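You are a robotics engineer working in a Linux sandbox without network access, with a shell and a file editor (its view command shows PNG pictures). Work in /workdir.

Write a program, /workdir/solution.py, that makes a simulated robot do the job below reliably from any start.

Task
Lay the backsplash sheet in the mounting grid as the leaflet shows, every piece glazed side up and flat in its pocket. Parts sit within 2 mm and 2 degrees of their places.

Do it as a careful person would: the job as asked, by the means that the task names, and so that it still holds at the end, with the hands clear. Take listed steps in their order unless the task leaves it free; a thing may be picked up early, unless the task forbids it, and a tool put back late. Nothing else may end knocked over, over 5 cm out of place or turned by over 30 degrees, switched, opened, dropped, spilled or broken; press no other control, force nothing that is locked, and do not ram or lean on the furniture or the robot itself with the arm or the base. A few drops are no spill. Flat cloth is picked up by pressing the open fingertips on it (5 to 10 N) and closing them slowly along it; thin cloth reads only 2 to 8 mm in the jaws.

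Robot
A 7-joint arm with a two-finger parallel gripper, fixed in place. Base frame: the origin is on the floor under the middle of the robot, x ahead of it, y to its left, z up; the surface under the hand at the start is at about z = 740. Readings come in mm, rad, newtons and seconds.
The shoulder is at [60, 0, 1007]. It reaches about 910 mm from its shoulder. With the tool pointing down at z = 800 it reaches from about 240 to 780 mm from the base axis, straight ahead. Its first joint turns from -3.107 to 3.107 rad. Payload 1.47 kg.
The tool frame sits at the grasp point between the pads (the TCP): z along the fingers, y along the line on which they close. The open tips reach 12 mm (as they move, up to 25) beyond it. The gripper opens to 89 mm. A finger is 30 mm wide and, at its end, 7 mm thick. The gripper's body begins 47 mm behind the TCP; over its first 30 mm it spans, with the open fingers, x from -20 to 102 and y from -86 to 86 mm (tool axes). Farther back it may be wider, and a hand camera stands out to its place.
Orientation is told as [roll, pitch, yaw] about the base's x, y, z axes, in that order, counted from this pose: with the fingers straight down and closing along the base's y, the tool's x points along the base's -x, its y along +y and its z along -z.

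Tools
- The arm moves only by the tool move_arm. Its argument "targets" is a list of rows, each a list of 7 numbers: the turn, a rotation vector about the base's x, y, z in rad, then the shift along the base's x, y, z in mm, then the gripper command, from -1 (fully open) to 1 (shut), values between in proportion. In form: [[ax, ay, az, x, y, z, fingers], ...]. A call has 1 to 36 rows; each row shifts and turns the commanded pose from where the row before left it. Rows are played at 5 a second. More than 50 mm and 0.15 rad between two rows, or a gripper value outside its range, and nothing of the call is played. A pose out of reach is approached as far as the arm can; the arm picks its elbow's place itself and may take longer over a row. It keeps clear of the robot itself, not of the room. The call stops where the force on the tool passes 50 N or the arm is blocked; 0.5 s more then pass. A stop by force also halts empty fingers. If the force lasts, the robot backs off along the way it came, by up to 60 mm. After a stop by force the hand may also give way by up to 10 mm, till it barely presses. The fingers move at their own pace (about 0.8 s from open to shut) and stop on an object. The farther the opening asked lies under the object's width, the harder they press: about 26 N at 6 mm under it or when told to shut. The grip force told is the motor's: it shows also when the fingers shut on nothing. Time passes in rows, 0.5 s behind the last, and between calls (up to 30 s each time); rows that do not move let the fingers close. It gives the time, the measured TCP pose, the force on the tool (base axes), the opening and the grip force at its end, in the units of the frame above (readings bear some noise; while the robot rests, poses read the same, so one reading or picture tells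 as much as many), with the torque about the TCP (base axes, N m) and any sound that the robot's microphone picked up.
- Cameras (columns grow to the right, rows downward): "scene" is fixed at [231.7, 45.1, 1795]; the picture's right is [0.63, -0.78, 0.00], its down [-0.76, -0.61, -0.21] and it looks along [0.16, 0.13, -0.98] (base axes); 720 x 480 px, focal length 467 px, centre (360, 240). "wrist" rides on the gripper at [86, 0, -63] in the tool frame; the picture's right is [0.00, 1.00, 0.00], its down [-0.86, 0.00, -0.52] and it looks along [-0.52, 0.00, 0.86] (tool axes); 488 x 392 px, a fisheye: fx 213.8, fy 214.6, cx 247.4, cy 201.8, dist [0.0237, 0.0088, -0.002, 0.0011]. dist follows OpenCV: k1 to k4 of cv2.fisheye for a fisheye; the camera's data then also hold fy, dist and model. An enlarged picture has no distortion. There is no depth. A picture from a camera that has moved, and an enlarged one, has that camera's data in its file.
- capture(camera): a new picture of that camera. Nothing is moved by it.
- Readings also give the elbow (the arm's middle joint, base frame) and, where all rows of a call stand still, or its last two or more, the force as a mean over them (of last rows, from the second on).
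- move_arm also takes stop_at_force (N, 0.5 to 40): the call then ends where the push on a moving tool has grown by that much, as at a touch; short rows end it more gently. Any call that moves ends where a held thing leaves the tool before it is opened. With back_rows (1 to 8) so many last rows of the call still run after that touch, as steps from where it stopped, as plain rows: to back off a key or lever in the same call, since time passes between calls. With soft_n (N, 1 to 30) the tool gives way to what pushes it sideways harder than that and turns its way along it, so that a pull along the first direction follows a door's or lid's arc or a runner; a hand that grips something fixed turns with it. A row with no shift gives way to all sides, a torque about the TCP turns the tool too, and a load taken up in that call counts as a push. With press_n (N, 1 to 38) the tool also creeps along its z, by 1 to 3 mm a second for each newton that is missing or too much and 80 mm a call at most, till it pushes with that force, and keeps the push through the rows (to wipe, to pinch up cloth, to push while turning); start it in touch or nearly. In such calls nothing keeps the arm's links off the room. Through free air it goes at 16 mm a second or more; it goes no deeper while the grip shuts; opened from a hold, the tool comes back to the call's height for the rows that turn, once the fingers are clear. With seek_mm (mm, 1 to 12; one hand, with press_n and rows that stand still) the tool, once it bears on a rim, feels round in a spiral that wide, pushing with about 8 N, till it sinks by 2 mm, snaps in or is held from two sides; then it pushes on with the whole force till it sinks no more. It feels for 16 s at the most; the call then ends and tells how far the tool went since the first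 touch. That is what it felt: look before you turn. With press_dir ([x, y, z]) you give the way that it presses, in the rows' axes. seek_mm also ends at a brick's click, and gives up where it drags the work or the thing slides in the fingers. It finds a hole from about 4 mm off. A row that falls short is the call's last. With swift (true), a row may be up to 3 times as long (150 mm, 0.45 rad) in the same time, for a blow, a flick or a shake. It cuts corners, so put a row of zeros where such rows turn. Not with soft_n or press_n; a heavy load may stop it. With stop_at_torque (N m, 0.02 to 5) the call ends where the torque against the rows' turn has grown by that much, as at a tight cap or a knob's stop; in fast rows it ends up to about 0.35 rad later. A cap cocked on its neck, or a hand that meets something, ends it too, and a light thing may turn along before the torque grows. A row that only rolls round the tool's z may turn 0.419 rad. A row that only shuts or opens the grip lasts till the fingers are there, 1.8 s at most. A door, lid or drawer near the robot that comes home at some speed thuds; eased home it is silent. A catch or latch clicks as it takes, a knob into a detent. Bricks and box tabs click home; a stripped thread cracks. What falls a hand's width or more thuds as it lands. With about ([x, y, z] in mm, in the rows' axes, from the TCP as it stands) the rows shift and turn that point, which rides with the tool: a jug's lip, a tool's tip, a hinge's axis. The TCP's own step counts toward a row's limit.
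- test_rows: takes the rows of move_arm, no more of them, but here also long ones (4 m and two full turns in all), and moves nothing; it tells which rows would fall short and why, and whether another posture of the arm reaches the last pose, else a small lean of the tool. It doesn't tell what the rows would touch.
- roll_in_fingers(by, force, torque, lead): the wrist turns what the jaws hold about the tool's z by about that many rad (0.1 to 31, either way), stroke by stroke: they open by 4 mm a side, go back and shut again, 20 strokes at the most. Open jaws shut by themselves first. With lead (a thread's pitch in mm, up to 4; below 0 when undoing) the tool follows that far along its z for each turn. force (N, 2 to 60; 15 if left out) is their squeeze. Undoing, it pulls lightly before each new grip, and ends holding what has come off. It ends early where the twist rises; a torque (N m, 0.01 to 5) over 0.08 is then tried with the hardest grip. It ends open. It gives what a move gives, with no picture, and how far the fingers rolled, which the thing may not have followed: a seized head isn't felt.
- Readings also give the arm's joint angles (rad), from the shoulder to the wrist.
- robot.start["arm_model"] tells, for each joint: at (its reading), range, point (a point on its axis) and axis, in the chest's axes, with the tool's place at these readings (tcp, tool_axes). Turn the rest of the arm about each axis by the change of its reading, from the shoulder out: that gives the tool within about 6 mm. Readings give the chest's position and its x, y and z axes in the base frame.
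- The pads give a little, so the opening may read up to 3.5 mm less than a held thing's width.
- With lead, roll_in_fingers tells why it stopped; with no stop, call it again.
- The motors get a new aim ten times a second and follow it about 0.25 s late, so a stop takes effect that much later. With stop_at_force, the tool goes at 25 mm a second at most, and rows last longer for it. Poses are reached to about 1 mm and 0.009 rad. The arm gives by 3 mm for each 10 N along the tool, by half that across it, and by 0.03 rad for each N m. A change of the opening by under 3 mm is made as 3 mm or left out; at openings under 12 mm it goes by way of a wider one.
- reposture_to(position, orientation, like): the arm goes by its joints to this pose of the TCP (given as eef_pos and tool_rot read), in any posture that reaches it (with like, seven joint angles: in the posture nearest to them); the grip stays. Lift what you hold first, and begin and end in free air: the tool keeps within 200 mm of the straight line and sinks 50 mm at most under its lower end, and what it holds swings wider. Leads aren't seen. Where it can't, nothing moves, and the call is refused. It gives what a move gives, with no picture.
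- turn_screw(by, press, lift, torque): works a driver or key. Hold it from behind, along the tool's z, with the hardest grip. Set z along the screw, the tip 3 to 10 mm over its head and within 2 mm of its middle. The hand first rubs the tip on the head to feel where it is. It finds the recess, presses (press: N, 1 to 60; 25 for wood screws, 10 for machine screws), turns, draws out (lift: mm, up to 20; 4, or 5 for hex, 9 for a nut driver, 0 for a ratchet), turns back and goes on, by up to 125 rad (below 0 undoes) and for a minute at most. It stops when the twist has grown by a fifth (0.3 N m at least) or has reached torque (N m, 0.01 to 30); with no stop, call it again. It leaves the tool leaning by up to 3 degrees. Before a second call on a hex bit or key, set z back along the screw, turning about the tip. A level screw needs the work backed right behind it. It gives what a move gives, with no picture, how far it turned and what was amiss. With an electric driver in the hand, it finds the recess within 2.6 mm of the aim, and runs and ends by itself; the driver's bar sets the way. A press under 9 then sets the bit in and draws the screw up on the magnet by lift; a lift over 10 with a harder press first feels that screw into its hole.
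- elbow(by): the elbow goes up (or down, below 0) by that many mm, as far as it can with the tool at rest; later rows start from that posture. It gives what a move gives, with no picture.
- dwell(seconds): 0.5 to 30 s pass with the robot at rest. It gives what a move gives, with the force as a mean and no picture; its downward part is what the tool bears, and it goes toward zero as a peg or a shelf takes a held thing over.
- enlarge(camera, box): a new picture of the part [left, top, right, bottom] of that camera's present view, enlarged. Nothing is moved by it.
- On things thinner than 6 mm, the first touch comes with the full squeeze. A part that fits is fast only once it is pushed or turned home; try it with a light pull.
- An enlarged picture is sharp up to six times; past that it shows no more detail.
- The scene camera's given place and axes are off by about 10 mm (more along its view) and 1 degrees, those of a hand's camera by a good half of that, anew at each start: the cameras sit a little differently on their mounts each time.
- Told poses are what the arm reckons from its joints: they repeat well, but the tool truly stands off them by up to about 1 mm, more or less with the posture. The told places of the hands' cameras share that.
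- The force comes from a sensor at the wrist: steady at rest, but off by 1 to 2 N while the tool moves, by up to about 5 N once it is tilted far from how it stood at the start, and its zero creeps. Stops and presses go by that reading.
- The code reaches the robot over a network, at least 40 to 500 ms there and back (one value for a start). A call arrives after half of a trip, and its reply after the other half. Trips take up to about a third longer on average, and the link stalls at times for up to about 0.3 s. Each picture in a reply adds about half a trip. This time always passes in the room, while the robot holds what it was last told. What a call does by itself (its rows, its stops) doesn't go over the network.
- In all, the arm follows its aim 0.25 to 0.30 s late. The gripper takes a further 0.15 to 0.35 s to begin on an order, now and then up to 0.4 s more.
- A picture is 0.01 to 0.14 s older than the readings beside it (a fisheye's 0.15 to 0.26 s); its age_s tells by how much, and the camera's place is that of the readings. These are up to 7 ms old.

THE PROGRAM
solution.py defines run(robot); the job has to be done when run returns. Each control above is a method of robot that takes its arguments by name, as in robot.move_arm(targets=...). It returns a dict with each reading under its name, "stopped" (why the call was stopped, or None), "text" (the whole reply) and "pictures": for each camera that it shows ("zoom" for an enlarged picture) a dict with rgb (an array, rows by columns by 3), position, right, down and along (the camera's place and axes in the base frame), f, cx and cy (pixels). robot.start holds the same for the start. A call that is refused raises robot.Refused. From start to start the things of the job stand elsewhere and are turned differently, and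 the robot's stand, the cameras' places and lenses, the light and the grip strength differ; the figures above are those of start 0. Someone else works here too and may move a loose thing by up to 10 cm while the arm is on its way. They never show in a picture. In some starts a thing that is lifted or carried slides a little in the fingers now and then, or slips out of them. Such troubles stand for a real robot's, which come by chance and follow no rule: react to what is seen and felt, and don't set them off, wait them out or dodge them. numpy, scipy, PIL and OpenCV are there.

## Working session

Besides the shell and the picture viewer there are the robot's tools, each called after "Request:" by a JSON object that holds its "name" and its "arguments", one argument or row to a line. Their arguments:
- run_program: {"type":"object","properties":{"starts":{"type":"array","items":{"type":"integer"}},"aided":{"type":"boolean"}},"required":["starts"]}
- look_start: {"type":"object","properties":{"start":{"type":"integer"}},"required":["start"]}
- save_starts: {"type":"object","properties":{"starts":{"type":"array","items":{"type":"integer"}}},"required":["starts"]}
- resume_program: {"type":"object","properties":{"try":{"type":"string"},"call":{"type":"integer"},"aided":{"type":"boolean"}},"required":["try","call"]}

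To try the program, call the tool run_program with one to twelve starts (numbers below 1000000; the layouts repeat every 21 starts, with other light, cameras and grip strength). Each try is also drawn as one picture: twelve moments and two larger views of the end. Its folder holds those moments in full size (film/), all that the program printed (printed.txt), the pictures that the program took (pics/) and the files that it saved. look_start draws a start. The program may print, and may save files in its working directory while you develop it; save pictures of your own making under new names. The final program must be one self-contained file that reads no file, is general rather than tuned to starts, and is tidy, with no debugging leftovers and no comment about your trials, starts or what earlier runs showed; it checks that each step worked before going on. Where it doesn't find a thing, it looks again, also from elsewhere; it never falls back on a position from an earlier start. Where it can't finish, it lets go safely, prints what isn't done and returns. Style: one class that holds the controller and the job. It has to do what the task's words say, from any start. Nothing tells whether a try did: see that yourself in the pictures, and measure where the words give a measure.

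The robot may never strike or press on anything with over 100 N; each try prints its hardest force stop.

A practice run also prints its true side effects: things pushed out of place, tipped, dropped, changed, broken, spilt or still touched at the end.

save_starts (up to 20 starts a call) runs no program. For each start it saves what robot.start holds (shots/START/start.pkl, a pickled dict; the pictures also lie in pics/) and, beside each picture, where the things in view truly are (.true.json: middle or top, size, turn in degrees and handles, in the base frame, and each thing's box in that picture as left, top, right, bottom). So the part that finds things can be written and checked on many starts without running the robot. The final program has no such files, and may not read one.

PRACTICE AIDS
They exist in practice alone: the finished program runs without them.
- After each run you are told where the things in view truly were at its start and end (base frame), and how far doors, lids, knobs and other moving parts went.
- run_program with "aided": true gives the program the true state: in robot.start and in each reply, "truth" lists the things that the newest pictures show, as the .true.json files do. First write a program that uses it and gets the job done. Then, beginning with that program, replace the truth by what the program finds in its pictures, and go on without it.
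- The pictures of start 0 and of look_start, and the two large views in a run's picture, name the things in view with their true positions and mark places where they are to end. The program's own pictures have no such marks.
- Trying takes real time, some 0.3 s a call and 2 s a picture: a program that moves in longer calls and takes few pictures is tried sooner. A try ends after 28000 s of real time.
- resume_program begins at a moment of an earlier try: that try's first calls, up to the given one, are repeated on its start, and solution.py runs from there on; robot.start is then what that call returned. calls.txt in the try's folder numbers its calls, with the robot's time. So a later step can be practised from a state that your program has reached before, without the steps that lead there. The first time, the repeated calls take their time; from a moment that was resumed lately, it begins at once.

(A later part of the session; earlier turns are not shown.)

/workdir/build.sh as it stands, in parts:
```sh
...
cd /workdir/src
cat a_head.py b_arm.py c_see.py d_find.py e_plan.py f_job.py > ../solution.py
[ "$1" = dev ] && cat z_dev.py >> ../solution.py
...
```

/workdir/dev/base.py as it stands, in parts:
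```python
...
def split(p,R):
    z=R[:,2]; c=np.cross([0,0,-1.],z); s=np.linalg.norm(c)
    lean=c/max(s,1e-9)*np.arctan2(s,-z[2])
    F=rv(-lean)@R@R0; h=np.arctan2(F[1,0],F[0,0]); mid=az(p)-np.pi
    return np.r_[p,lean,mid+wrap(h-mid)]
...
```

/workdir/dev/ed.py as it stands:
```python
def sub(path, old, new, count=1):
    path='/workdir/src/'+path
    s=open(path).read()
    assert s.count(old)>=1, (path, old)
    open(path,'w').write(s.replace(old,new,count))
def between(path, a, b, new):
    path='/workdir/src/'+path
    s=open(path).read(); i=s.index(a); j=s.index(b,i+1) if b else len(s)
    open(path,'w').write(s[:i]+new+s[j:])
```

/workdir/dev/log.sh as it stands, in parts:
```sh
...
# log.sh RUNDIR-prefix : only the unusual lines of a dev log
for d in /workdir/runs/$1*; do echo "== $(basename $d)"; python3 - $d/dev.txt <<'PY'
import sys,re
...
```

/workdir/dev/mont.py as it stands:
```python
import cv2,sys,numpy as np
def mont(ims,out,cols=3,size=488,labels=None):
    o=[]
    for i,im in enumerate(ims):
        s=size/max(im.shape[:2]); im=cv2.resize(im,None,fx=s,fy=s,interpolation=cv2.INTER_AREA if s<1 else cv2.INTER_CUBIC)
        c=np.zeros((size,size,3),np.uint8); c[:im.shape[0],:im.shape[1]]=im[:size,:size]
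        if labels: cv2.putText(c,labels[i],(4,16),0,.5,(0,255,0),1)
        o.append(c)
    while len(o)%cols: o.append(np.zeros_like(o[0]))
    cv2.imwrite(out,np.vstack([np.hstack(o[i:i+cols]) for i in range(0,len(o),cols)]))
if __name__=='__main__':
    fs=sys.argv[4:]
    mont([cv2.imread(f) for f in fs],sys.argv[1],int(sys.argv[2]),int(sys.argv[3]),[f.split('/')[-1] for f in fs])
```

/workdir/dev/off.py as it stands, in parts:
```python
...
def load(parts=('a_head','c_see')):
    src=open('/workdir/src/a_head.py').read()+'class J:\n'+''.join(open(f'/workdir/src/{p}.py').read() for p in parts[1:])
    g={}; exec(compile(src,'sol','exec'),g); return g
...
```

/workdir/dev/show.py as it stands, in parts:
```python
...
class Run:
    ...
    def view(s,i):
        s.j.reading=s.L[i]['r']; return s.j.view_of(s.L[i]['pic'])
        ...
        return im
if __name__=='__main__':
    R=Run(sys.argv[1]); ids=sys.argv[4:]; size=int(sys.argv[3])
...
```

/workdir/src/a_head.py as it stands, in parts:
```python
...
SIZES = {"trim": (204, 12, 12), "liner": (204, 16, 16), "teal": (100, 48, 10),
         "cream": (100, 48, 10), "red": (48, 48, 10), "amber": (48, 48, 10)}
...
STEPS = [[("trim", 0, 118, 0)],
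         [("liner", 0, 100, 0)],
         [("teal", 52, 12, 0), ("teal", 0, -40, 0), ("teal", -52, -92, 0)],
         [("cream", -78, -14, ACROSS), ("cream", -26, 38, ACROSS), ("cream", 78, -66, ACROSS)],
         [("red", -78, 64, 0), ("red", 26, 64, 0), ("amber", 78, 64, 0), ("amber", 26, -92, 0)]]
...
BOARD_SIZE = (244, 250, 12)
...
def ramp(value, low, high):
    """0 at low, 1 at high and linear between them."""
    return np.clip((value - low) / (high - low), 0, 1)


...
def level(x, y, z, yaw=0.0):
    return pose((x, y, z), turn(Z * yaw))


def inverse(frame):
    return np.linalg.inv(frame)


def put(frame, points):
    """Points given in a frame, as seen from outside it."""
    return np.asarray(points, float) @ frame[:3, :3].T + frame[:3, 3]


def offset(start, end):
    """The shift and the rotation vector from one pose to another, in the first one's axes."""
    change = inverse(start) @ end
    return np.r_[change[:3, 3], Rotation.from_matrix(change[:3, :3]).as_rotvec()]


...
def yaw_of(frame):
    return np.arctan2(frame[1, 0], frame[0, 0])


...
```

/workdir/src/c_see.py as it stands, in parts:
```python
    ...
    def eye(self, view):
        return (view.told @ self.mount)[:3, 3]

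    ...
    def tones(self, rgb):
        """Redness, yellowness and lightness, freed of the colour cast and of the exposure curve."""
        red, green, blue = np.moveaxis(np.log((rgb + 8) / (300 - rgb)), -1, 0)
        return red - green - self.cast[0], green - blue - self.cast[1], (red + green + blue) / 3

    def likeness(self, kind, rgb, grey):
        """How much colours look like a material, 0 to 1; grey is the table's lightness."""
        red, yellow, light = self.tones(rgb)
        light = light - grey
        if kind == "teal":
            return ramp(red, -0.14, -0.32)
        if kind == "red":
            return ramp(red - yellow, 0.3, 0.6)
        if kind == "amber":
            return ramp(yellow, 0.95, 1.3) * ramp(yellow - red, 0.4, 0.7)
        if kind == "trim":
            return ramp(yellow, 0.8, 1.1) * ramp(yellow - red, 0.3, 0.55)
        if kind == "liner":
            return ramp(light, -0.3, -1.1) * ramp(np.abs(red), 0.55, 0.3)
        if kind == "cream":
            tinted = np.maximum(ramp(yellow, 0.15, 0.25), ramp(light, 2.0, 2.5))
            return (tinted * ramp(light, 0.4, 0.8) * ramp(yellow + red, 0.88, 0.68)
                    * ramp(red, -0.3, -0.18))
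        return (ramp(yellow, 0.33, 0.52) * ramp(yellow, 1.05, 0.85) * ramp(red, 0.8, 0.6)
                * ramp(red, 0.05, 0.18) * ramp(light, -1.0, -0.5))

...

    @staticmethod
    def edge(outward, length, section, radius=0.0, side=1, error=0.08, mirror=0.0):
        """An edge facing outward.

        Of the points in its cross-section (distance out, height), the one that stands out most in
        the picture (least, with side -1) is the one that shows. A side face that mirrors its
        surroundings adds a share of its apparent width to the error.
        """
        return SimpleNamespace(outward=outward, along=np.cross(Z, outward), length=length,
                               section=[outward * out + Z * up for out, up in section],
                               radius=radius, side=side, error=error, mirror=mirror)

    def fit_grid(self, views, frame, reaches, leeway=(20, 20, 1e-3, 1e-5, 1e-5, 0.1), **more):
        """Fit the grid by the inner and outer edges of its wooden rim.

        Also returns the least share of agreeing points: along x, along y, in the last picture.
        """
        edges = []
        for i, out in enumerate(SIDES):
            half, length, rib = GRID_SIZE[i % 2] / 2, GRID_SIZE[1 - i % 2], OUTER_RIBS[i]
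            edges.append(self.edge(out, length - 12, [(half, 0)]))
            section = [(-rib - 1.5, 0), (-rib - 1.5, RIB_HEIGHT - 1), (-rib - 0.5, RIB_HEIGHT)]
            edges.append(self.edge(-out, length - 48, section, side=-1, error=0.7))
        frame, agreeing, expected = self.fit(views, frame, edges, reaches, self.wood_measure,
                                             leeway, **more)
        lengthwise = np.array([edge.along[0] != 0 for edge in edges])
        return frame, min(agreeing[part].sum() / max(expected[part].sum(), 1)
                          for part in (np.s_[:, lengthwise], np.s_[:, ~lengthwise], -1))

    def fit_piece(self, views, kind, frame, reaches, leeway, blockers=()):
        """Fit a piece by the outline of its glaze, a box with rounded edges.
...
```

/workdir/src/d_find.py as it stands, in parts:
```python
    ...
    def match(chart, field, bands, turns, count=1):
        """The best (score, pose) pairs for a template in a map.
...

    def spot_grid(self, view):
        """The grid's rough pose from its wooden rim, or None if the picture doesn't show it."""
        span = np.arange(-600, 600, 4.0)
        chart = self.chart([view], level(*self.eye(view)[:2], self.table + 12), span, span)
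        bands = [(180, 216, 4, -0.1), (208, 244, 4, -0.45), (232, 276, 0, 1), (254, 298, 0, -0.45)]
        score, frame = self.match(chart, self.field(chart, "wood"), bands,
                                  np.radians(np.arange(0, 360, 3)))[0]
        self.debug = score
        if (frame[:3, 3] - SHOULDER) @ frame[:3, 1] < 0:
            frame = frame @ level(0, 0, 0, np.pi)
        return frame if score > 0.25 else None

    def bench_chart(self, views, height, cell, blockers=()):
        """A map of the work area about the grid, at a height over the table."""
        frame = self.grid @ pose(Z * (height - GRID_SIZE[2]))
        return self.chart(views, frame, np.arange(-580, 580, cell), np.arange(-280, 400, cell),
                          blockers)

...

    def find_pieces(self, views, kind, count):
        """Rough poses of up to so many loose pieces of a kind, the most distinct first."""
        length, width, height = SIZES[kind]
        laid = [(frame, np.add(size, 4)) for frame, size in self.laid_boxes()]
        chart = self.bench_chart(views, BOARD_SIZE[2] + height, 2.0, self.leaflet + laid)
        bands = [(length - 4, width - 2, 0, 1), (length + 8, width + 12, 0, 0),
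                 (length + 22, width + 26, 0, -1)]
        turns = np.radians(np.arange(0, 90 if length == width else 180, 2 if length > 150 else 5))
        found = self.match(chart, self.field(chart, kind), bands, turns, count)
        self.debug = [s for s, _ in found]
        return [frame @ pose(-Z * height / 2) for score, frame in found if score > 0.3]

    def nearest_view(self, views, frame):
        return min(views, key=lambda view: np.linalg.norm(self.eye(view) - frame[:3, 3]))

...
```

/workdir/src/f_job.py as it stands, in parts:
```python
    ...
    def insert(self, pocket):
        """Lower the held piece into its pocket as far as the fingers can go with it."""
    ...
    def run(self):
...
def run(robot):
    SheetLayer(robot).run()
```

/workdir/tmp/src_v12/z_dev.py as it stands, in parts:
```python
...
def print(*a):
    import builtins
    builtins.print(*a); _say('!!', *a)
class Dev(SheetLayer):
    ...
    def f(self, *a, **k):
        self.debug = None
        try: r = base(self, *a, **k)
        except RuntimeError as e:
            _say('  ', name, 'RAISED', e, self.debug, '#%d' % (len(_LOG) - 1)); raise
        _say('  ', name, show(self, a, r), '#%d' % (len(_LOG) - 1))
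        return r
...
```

View /workdir/tmp/m.png

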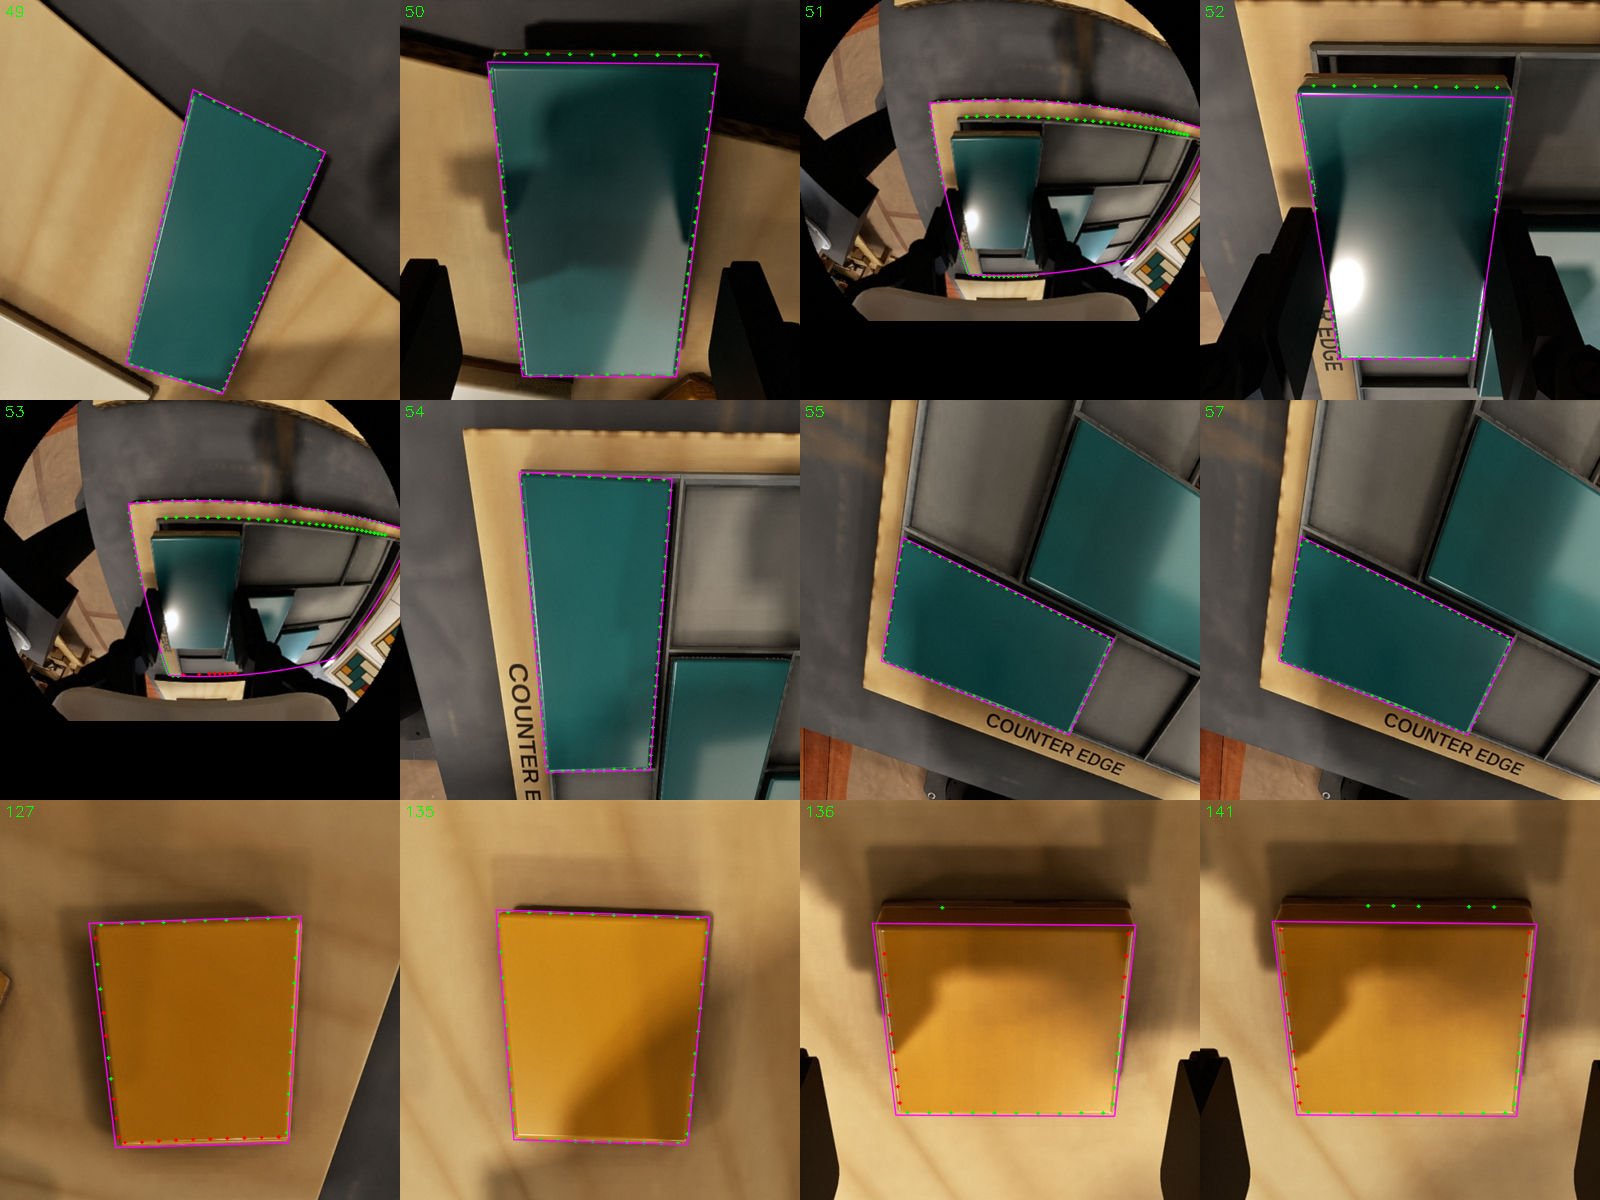

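```bash
cd /workdir; cat dev/t_find.py | head -60; cat dev/off.py | head -40; python3 -c "
import json;d=json.load(open('shots/3/pics/000_scene.true.json'));print(type(d), d[:2] if isinstance(d,list) else list(d.items())[:2])"; ls shots
```

```text
from off import *
import time
g=load(('a_head','c_see','d_find')); np.set_printoptions(precision=2,suppress=True,linewidth=150)
ims=[]
N={'teal':3,'cream':3,'red':2,'amber':2,'liner':1,'trim':1}
for s in (3,4,5,8,9,12,16,17,19):
    L=pickle.load(open(f'/workdir/runs/010_start{s}/log.pkl','rb')); j=mk(g); j.table=740; j.cast=np.array([.06,.08])
    t=[t for t in L[8]['truth'] if 'grid' in t['name']][0]
    G0=g['level'](*t['centre'][:2],752,np.radians(t['yaw']))
    V=[view(g,j,e) for e in L]
    t0=time.time()
    j.measure_cast(V[0])
    G=j.spot_grid(V[0]); print(s,'cast',j.cast,'spot %.2f'%j.debug,g['offset'](G0,G)[[0,1,5]]*[1,1,57.3],end=' ')
    G,q=j.fit_grid([V[0]],G,(14,6,3))
    print('fit %.2f'%q,g['offset'](G0,G)[[0,1,5]]*[1,1,57.3],end=' ')
    ml=[5,5,8,.015,.015,.015]
    G,q=j.fit_grid([V[0],V[8]],G,(24,12,5,3),mount_leeway=ml)
    G,q=j.fit_grid([V[i] for i in (4,7,8,9)],G,(16,6,3,2),mount_leeway=ml)
    m=g['offset'](np.eye(4),j.mount)
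    print('q %.2f'%q,'grid',g['offset'](G0,G)[[0,1,5]]*[1,1,57.3],'mount',m[:3],m[3:]*57.3)
    j.grid=G; vs=[V[2],V[4],V[6]]
    lf=j.find_leaflet(vs); j.leaflet=[lf] if lf else []; print('   leaflet %.2f'%j.debug,end=' ')
    j.boards=j.find_boards(vs); print('boards',np.array(j.debug),end=' ')
    ch=j.bench_chart(vs,22,2.0,j.leaflet); im=np.uint8(ch.rgb[...,::-1]).copy()
    def box(T,size,col):
        P=g['put'](g['inverse'](j.grid)@T,np.array([[-1,-1,0],[1,-1,0],[1,1,0],[-1,1,0]])*np.array(size)/2)
        cv2.polylines(im,[np.int32(np.c_[(P[:,1]+280)/2,(P[:,0]+580)/2]*16)],True,col,1,cv2.LINE_AA,4)
    for T,sz in j.boards: box(T,sz,(255,0,0))
    for k,n in N.items():
        P=j.find_pieces(vs,k,n+1); print(k,np.array(j.debug),end=' ')
        for T in P[:n]: box(T,g['SIZES'][k],(0,255,0))
    print('%.1fs'%(time.time()-t0))
    ims.append(np.ascontiguousarray(im.transpose(1,0,2)[::-1]))
cv2.imwrite('/workdir/tmp/m.png',np.vstack([np.hstack(ims[i:i+3]) for i in (0,3,6)]))
import sys,pickle,numpy as np,cv2
sys.path.insert(0,'/workdir/dev')
from mont import mont
def load(parts=('a_head','c_see')):
    src=open('/workdir/src/a_head.py').read()+'class J:\n'+''.join(open(f'/workdir/src/{p}.py').read() for p in parts[1:])
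    g={}; exec(compile(src,'sol','exec'),g); return g
def mk(g):
    j=g['J'].__new__(g['J']); j.mount=np.eye(4); j.cast=(0.06,0.08); return j
def view(g,j,e):
    r=e['r']; j.reading=r
    j.hand=g['pose'](r['eef_pos'],g['Rotation'].from_euler('xyz',r['tool_rot']).as_matrix()@g['TOOL_DOWN'])
    return j.view_of(e['pic'])
def draw(g,j,v,frame,size,im=None,col=(0,255,0),k=2):
    if im is None: im=cv2.resize(np.uint8(v.rgb[...,::-1]),None,fx=k,fy=k,interpolation=cv2.INTER_CUBIC)
    L,W,H=size
    c=np.array([[-L,-W,H],[L,-W,H],[L,W,H],[-L,W,H],[-L,-W,H]])/2
    P=np.concatenate([np.linspace(c[i],c[i+1],12) for i in range(4)])
    uv=(j.project(v,g['put'](frame,P))+.5)*k-.5
    cv2.polylines(im,[np.int32(np.clip(uv,-1e4,1e4)*16)],False,col,1,cv2.LINE_AA,4)
    return im
<class 'dict'> [('time_s', 0.0), ('things', [{'name': 'tile mounting grid', 'centre': [491.0, 18.0, 748.0], 'size': [232.0, 276.0, 17.0], 'yaw': -85.0, 'tilt': 0, 'foot_top_z': [740.0, 757.0], 'box': [218, 181, 433, 323]}, {'name': 'herringbone tile', 'centre': [439.0, 209.0, 757.0], 'size': [100.0, 48.0, 10.0], 'yaw': -1.0, 'tilt': 0, 'foot_top_z': [752.0, 762.0], 'box': [214, 179, 275, 213]}, {'name': 'herringbone tile', 'centre': [412.0, 288.0, 757.0], 'size': [100.0, 48.0, 10.0], 'yaw': 158.0, 'tilt': 0, 'foot_top_z': [752.0, 762.0], 'box': [185, 168, 241, 193]}, {'name': 'herringbone tile', 'centre': [390.0, 419.0, 756.0], 'size': [100.0, 48.0, 10.0], 'yaw': -71.0, 'tilt': 11, 'foot_top_z': [740.0, 772.0], 'box': [150, 144, 201, 165]}, {'name': 'herringbone tile', 'centre': [571.0, 207.0, 757.0], 'size': [100.0, 48.0, 10.0], 'yaw': -1.0, 'tilt': 0, 'foot_top_z': [752.0, 762.0], 'box': [278, 157, 336, 189]}, {'name': 'herringbone tile', 'centre': [442.0, -173.0, 757.0], 'size': [100.0, 48.0, 10.0], 'yaw':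 0.0, 'tilt': 0, 'foot_top_z': [752.0, 762.0], 'box': [330, 295, 405, 347]}, {'name': 'herringbone tile', 'centre': [597.0, -157.0, 757.0], 'size': [100.0, 48.0, 10.0], 'yaw': 173.0, 'tilt': 0, 'foot_top_z': [752.0, 762.0], 'box': [407, 252, 477, 294]}, {'name': 'accent tile', 'centre': [574.0, 287.0, 757.0], 'size': [48.0, 48.0, 10.0], 'yaw': -1.0, 'tilt': 0, 'foot_top_z': [752.0, 762.0], 'box': [272, 143, 304, 165]}, {'name': 'accent tile', 'centre': [630.0, -265.0, 753.0], 'size': [48.0, 48.0, 10.0], 'yaw': -93.0, 'tilt': 19, 'foot_top_z': [740.0, 766.0], 'box': [484, 292, 529, 320]}, {'name': 'accent tile', 'centre': [560.0, -253.0, 757.0], 'size': [48.0, 48.0, 10.0], 'yaw': 0.0, 'tilt': 0, 'foot_top_z': [752.0, 762.0], 'box': [442, 300, 489, 338]}, {'name': 'accent tile', 'centre': [535.0, 356.0, 757.0], 'size': [48.0, 48.0, 10.0], 'yaw': -79.0, 'tilt': 0, 'foot_top_z': [752.0, 762.0], 'box': [238, 135, 271, 156]}, {'name': 'pencil liner', 'centre': [492.0, -316.0, 760.0], 'size': [204.0, 16.0, 16.0], 'yaw': 0.0, 'tilt': 0, 'foot_top_z': [752.0, 768.0], 'box': [395, 327, 519, 410]}, {'name': 'brass edge trim', 'centre': [509.0, -394.0, 753.0], 'size': [204.0, 12.0, 12.0], 'yaw': -8.0, 'tilt': 20, 'foot_top_z': [740.0, 766.0], 'box': [439, 372, 576, 437]}, {'name': 'backsplash leaflet', 'centre': [771.0, 47.0, 873.0], 'size': [420.0, 193.0, 265.0], 'yaw': -91.0, 'tilt': 0, 'foot_top_z': [740.0, 1005.0], 'box': [340, 7, 576, 263]}, {'name': 'tile board', 'centre': [506.0, 288.0, 746.0], 'size': [244.0, 250.0, 12.0], 'yaw': -91.0, 'tilt': 0, 'foot_top_z': [740.0, 752.0], 'box': [175, 123, 345, 225]}, {'name': 'trim board', 'centre': [492.0, -258.0, 746.0], 'size': [244.0, 250.0, 12.0], 'yaw': -90.0, 'tilt': 0, 'foot_top_z': [740.0, 752.0], 'box': [310, 279, 559, 457]}])]
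0
1
10
11
12
13
14
15
16
17
18
19
2
3
4
5
6
7
8
9
```

```bash
cd /workdir; cat > dev/surveys.py <<'EOF'
from show import *
import re,json,os
def surveys(pattern):
    """yield (name, run, views, known) for each survey in the runs; sets run.j up as it was then"""
    for d in sorted(glob.glob('/workdir/runs/'+pattern)):
        if not os.path.exists(d+'/dev.txt'): continue
        R=Run(os.path.basename(d)); lines=open(d+'/dev.txt').read().split('\n'); j=R.j
        s=int(d.split('start')[1])%21
        truth=[t for f in glob.glob(f'/workdir/shots/{s}/pics/000_*.true.json') for t in json.load(open(f))['things'] if 'board' not in t['name'] and 'grid' not in t['name'] and 'leaflet' not in t['name']]
        known=[('?',np.array(t['centre']),t['yaw']) for t in truth]
        for l in lines:
            m=re.match(r'\s+locate (\w+) \[(.*?)\] yaw(\S+) .* (\d\.\d\d) #',l)
            if m and float(re.search(r'free \[.*?\] \S+ \S+ (\S+)',l)[1])>0.85: known.append((m[1],np.array(m[2].split(),float),float(m[3])))
        filled=0; done=set()
        for l in lines:
            if 'fill =====' in l: filled+=1
            if 'find_pieces trim' in l:
                n=int(l.split('#')[1])
                mids=[i for i in range(max(n-6,0),n+1) if any(f['kind']=='grid' and f['reaches']==(8,4,2.5) for f in R.L[i]['fits'])]
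                m=mids[-1]; f=R.L[m]['fits'][0]; j.mount=f['mount']; j.cast=f['cast']
                j.grid=[f for i in range(m,n+1) for f in R.L[i]['fits'] if f['kind']=='grid'][-1]['out'][0]
                j.pockets=[SimpleNamespace(kind=kind, place=level(x, y, SIZES[kind][2] / 2, angle), filled=False) for step in STEPS for kind,x,y,angle in step]
                for p in j.pockets[:filled]: p.filled=True
                yield f'{os.path.basename(d)}#{m}',R,[R.view(i) for i in (m-1,m,m+1)],known
def right(kind,T,known):
    per=90 if kind in('red','amber') else 180
    return any(k in(kind,'?') and np.linalg.norm(c[:2]-T[:2,3])<11 and abs((np.degrees(yaw_of(T))-y+per/2)%per-per/2)<11 for k,c,y in known)
def chart_image(j,views,marks):
    ch=j.bench_chart(views,22,2.0,j.leaflet); im=np.uint8(ch.rgb[...,::-1]).copy()
    for T,size,col in marks:
        P=put(inverse(j.grid)@T,np.array([[-1,-1,0],[1,-1,0],[1,1,0],[-1,1,0]])*np.array(size)/2)
        cv2.polylines(im,[np.int32(np.c_[(P[:,1]+280)/2,(P[:,0]+580)/2]*16)],True,col,1,cv2.LINE_AA,4)
    return np.ascontiguousarray(im.transpose(1,0,2)[::-1])
if __name__=='__main__':
    ims=[]; T_={k:[] for k in SIZES}; F_={k:[] for k in SIZES}
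    for pat in sys.argv[1:]:
      for name,R,views,known in surveys(pat):
        j=R.j; marks=[]; bad=[]
        for k in SIZES:
            n=sum(p.kind==k and not p.filled for p in j.pockets)
            if not n: continue
            P=j.find_pieces(views,k,n+1); sc=j.debug
            for i,(T,s) in enumerate(zip(P,sc)):
                ok=right(k,T,known)
                if i<n and ok: T_[k].append(s)
                elif not ok: F_[k].append(s)
                if i<n: marks.append((T,SIZES[k],(0,255,0) if ok else (0,0,255)))
                if i<n and not ok: bad.append('%s %.2f %s'%(k,s,T[:2,3]))
            if len(P)<n: bad.append('%s missing %s'%(k,np.array(sc)))
        if bad:
            print(name,bad); im=chart_image(j,views,marks); cv2.putText(im,name,(5,15),0,.5,(0,255,255)); ims.append(im)
    for k in SIZES: print(k,len(T_[k]),'true low',np.sort(T_[k])[:5],'false high',np.sort(F_[k])[::-1][:5])
    if ims:
        ims=ims[:9]; ims+=[ims[0]*0]*(-len(ims)%3)
        cv2.imwrite('/workdir/tmp/m.png',np.vstack([np.hstack(ims[i:i+3]) for i in range(0,len(ims),3)]))
EOF
cd dev; time python3 surveys.py '013*' '014*'
```

```text
013_start18#71 ['cream 0.48 [400.06 218.91]']
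013_start18#75 ['cream 0.58 [365.32 192.21]']
014_start1#67 ['cream 0.44 [575.9  -10.03]']
014_start1#95 ['cream 0.52 [718.71 -78.07]']
014_start1#105 ['cream 0.50 [721.04 -93.34]']
014_start3#44 ['cream 0.69 [239.58 279.28]']
trim 7 true low [0.91 0.95 0.95 0.95 0.97] false high [0.52 0.45 0.44 0.44 0.44]
liner 7 true low [0.6  0.77 0.78 0.8  0.81] false high [0.61 0.59 0.58 0.52 0.47]
teal 32 true low [0.64 0.88 0.88 0.9  0.92] false high []
cream 52 true low [0.52 0.7  0.74 0.77 0.78] false high [0.73 0.72 0.69 0.68 0.67]
red 56 true low [0.97 0.98 0.98 0.99 0.99] false high [0.51 0.5  0.5  0.48 0.46]
amber 59 true low [0.85 0.86 0.87 0.87 0.87] false high []
real	1m49.840s
user	1m59.835s
sys	0m2.260s
```

View /workdir/tmp/m.png

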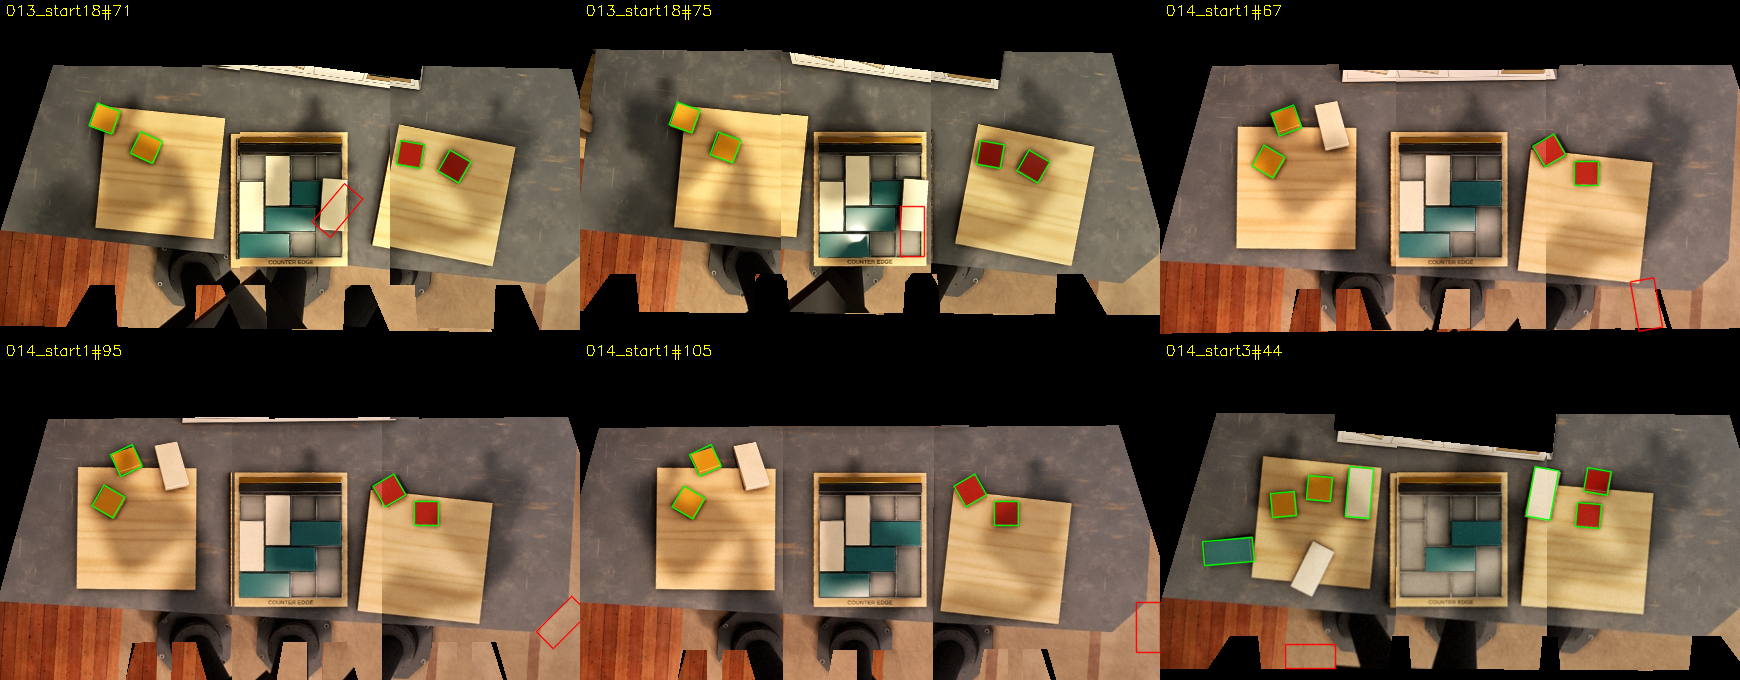

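```bash
cd /workdir/dev; cat > t_tone.py <<'EOF'
from surveys import *
seen=set()
for pat in sys.argv[1:]:
  for name,R,views,known in surveys(pat):
    j=R.j; ch=j.bench_chart(views,22,2.0,j.leaflet); r,y,l=j.tones(ch.rgb); l=l-ch.grey
    def st(T,size):
        loc=np.abs(put(inverse(T),ch.points)); m=(loc[...,0]<size[0]/2-6)&(loc[...,1]<size[1]/2-6)&ch.seen
        return np.array([np.median(r[m]),np.median(y[m]),np.percentile(l[m],15),np.percentile(l[m],85)]) if m.any() else np.zeros(4)
    key=(name.split('#')[0])
    if key in seen: continue
    seen.add(key)
    cr=[];
    for k,c,yw in known:
        if k=='cream' and not any(np.linalg.norm(c-x)<10 for x in cr): cr.append(c); print(name,'cream',st(level(*c,np.radians(yw)),SIZES['cream']))
    P=np.array([st(j.grid@p.place,SIZES[p.kind]) for p in j.pockets[2:8]]); print('    floor',P.min(0),P.max(0))
    print('    wood',[st(T,(200,200)) for T,_ in j.boards],'cast',j.cast)
EOF
python3 t_tone.py '013*' '014*'
```

```text
013_start0#7 cream [0.26 0.32 1.12 2.48]
013_start0#7 cream [0.33 0.38 2.3  2.64]
013_start0#7 cream [0.23 0.34 1.25 1.57]
    floor [-0.01  0.04  0.09  0.4 ] [0.15 0.17 1.02 1.18]
    wood [array([ 0.42,  0.51, -0.78,  1.2 ]), array([0.46, 0.6 , 0.07, 1.57])] cast [0.19 0.22]
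013_start18#7 cream [-0.12  0.51  2.18  2.42]
013_start18#7 cream [0.16 0.46 1.11 2.32]
013_start18#7 cream [-0.11  0.62  1.96  2.33]
013_start18#7 cream [ 0.    0.07 -0.19  0.63]
    floor [-0.03  0.04  0.02  0.19] [0.06 0.14 0.76 1.22]
    wood [array([ 0.45,  0.63, -0.03,  2.  ]), array([ 0.43,  0.53, -0.94,  1.25])] cast [0.12 0.24]
014_start1#7 cream [0.22 0.3  1.09 2.16]
014_start1#7 cream [0.37 0.3  1.67 2.07]
014_start1#7 cream [0.32 0.35 1.6  1.68]
    floor [-0.05  0.01  0.    0.16] [0.09 0.1  0.6  1.07]
    wood [array([ 0.41,  0.54, -0.85,  1.31]), array([ 0.41,  0.58, -0.16,  1.24])] cast [0.23 0.13]
014_start3#6 cream [0.16 0.3  1.42 2.15]
014_start3#6 cream [0.21 0.35 1.92 2.01]
014_start3#6 cream [0.13 0.27 1.53 1.61]
    floor [-0.08 -0.03  0.03  0.26] [0.05 0.08 0.84 1.19]
    wood [array([ 0.32,  0.54, -0.9 ,  1.  ]), array([ 0.39,  0.58, -0.06,  1.43])] cast [0.17 0.21]
014_start7#7 cream [0.06 0.31 1.12 1.8 ]
014_start7#7 cream [0.05 0.25 2.03 2.28]
014_start7#7 cream [0.1  0.34 1.23 1.66]
    floor [-0.03  0.01  0.2   0.43] [0.04 0.13 0.91 1.14]
    wood [array([ 0.33,  0.5 , -0.85,  1.05]), array([0.34, 0.55, 0.05, 1.35])] cast [0.11 0.23]
014_start9#7 cream [0.08 0.29 0.95 1.6 ]
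014_start9#7 cream [0.12 0.3  2.04 2.26]
014_start9#7 cream [-0.01  0.07  0.11  0.3 ]
014_start9#7 cream [0.17 0.36 0.99 1.2 ]
014_start9#7 cream [0.36 0.55 0.19 1.13]
    floor [-0.02  0.05  0.16  0.3 ] [0.02 0.09 0.89 1.1 ]
    wood [array([0.39, 0.6 , 0.29, 1.38]), array([ 0.31,  0.51, -0.7 ,  0.99])] cast [0.1 0.1]
```

```bash
cd /workdir; python3 - <<'EOF'
import sys; sys.path.insert(0,'/workdir/dev')
from ed import *
between('d_find.py','    @staticmethod\n    def match(','    def spot_grid','''    @staticmethod
    def band(field, angle, cell, bands):
        """A map scored against a turned template.

        Bands are rectangles (length, width, shift along y, weight); each counts with the mean
        of the field over what the ones before it leave free.
        """
        half = int(max(np.hypot(b[0] / 2, b[1] / 2 + abs(b[2])) for b in bands) / cell) + 2
        xs, ys = np.mgrid[-half:half + 1, -half:half + 1] * cell
        u, v = xs * np.cos(angle) + ys * np.sin(angle), ys * np.cos(angle) - xs * np.sin(angle)
        kernel, taken = 0, 0
        for length, width, shift, weight in bands:
            inside = np.minimum(length / 2 - np.abs(u), width / 2 - np.abs(v - shift))
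            share = np.clip(ramp(inside, -cell / 2, cell / 2) - taken, 0, 1)
            kernel, taken = kernel + weight * share / share.sum(), taken + share
        return cv2.filter2D(field, -1, np.float32(kernel), borderType=cv2.BORDER_CONSTANT)

    def match(self, chart, field, bands, turns, count=1):
        """The best (score, pose) pairs for a template in a map."""
        scores = [self.band(field, angle, chart.cell, bands) for angle in turns]
        best, which = np.max(scores, 0), np.argmax(scores, 0)
        found = []
        for _ in range(count):
            cell = np.unravel_index(best.argmax(), best.shape)
            frame = level(*chart.points[cell], yaw_of(chart.frame) + turns[which[cell]])
            found.append((float(best[cell]), frame))
            best[np.linalg.norm(chart.points - chart.points[cell], axis=-1) < bands[0][1]] = -1
        return found

''')
between('d_find.py','    def find_pieces','    def nearest_view','''    def rectangles(self, view, kinds):
        """Places in a picture with a piece's colour and outline, as (score, kind, pose)."""
        span, found = np.arange(-340, 341, 2.0), []
        frame = level(*self.eye(view)[:2], self.table + BOARD_SIZE[2] + 10)
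        chart = self.chart([view], frame, span, span, self.leaflet)
        shades = cv2.GaussianBlur(np.log(chart.rgb + 30), (0, 0), 0.6)
        sound = np.float32(cv2.erode(np.uint8(chart.seen), np.ones((5, 5))))
        fields = {kind: self.field(chart, kind) for kind in kinds}
        for pocket in self.pockets:
            if pocket.filled and pocket.kind in kinds:
                local = np.abs(put(inverse(self.grid @ pocket.place), chart.points))
                fields[pocket.kind][np.all(local < np.add(SIZES[pocket.kind], (6, 6, 99)) / 2, -1)] *= 0.6

        def mean(layer, length, width):
            return cv2.blur(layer, (int(width / 4) * 2 + 1, int(length / 4) * 2 + 1))

        for degrees in range(0, 180, 3):
            spin = cv2.getRotationMatrix2D((len(span) // 2,) * 2, -degrees, 1)
            turned, valid = (cv2.warpAffine(layer, spin, sound.shape) for layer in (shades, sound))
            slopes = [np.sqrt(cv2.transform(slope ** 2, np.ones((1, 3)))) * valid
                      for slope in np.gradient(turned, axis=(0, 1))]
            ends, sides = (cv2.dilate(ramp(a - b, 0.02, 0.12), np.ones((3, 3)))
                           for a, b in (slopes, slopes[::-1]))
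            clutter = ramp(np.maximum(*slopes), 0.1, 0.3)
            for kind, field in fields.items():
                length, width, height = SIZES[kind]
                if length == width and degrees >= 90:
                    continue
                score = mean(cv2.warpAffine(field, spin, sound.shape), length - 6, width - 6)
                score *= 1 - 2 * mean(clutter, length - 12, max(width - 12, 0))
                for sign in (1, -1):
                    for line in (np.roll(mean(ends, 0, width - 6), sign * length // 4, 0),
                                 np.roll(mean(sides, length - 6, 0), sign * width // 4, 1)):
                        score *= 0.4 + 0.6 * line
                score = cv2.GaussianBlur(score, (3, 3), 0)
                for i, j in np.argwhere((score > 0.1) & (score == cv2.dilate(score, np.ones((9, 9))))):
                    place = frame @ level(0, 0, 0, np.radians(degrees)) @ level(span[i], span[j], -5)
                    found.append((score[i, j] * (1 - np.hypot(span[i], span[j]) / 2000), kind, place))
        return found

    def find_pieces(self, views):
        """Rough poses of the pieces that are still to be laid, the most distinct first."""
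        wanted = [pocket.kind for pocket in self.pockets if not pocket.filled]
        taken = [SimpleNamespace(kind=p.kind, frame=self.grid @ p.place) for p in self.pockets if p.filled]
        found = [spot for view in views for spot in self.rectangles(view, set(wanted))]
        pieces = []
        self.debug = {kind: [] for kind in wanted}
        for score, kind, frame in sorted(found, key=lambda spot: -spot[0]):
            laid = any(p.kind == kind and np.linalg.norm(offset(p.frame, frame)[:2]) < 9
                       and abs(np.sin(yaw_of(p.frame) - yaw_of(frame)) * (SIZES[kind][0] - SIZES[kind][1])) < 12 for p in taken)
            covered = any(np.all(np.abs(put(inverse(p.frame), frame[:3, 3])[:2]) < np.divide(SIZES[p.kind][:2], 2) + 3) for p in pieces)
            if not laid and not covered:
                if len(self.debug[kind]) < 5: self.debug[kind].append((score, frame))
                if kind in wanted:
                    wanted.remove(kind)
                    pieces.append(SimpleNamespace(kind=kind, frame=frame, score=score))
        return pieces

''')
sub('c_see.py','''            tinted = np.maximum(ramp(yellow, 0.15, 0.25), ramp(light, 2.0, 2.5))
            return (tinted * ramp(light, 0.4, 0.8) * ramp(yellow + red, 0.88, 0.68)
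                    * ramp(red, -0.3, -0.18))''','''            tinted = np.maximum(ramp(yellow, 0.12, 0.24), ramp(light, 1.6, 2.2))
            return (tinted * ramp(light, 0.4, 1.0) * ramp(yellow + red - 0.1 * light, 0.85, 0.6)
                    * ramp(red, -0.3, -0.18))''')
s=open('/workdir/dev/surveys.py').read()
a=s.index("        for k in SIZES:\n            n="); b=s.index("        if bad:")
s=s[:a]+'''        P=j.find_pieces(views)
        for p in P:
            ok=right(p.kind,p.frame,known); marks.append((p.frame,SIZES[p.kind],(0,255,0) if ok else (0,0,255)))
            if ok: T_[p.kind].append(p.score)
            else: bad.append('%s %.2f %s'%(p.kind,p.score,p.frame[:2,3]))
        for k,c in j.debug.items():
            F_[k]+=[s for s,T in c if not right(k,T,known)][:1]
        if len(P)<sum(not p.filled for p in j.pockets): bad.append('missing')
'''+s[b:]
open('/workdir/dev/surveys.py','w').write(s)
EOF
cd dev; time python3 surveys.py '013*' '014*'
```

```text
trim 7 true low [0.33 0.67 0.73 0.76 0.78] false high [0.16 0.11 0.1 ]
liner 7 true low [0.59 0.65 0.7  0.72 0.74] false high [0.24 0.19 0.18 0.16 0.16]
teal 32 true low [0.65 0.71 0.73 0.8  0.8 ] false high [0.32 0.3  0.29 0.27 0.26]
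cream 58 true low [0.51 0.51 0.67 0.67 0.73] false high [0.55 0.38 0.3  0.25 0.25]
red 56 true low [0.6  0.61 0.7  0.89 0.89] false high [0.26 0.25 0.2  0.2  0.19]
amber 59 true low [0.73 0.73 0.74 0.75 0.77] false high []
real	0m53.118s
user	1m10.805s
sys	0m4.514s
```

```bash
cd /workdir/dev; python3 - <<'EOF'
s=open('surveys.py').read()
s=s.replace("            if ok: T_[p.kind].append(p.score)\n","            if ok:\n                T_[p.kind].append(p.score)\n                if p.score<0.52: bad.append('weak %s %.2f'%(p.kind,p.score))\n")
s=s.replace("            F_[k]+=[s for s,T in c if not right(k,T,known)][:1]\n","""            F_[k]+=[s for s,T in c if not right(k,T,known)][:1]
            for s,T in c:
                if s>0.35 and not right(k,T,known): bad.append('decoy %s %.2f'%(k,s)); marks.append((T,SIZES[k],(255,0,255)))
""")
open('surveys.py','w').write(s)
EOF
python3 surveys.py '013*' '014*' | grep '#'
```

```text
013_start0#7 ['decoy cream 0.38', 'decoy cream 0.37']
013_start18#7 ['decoy cream 0.55', 'decoy cream 0.54']
014_start1#67 ['weak cream 0.51']
014_start1#105 ['weak cream 0.51']
014_start3#6 ['weak trim 0.33']
```

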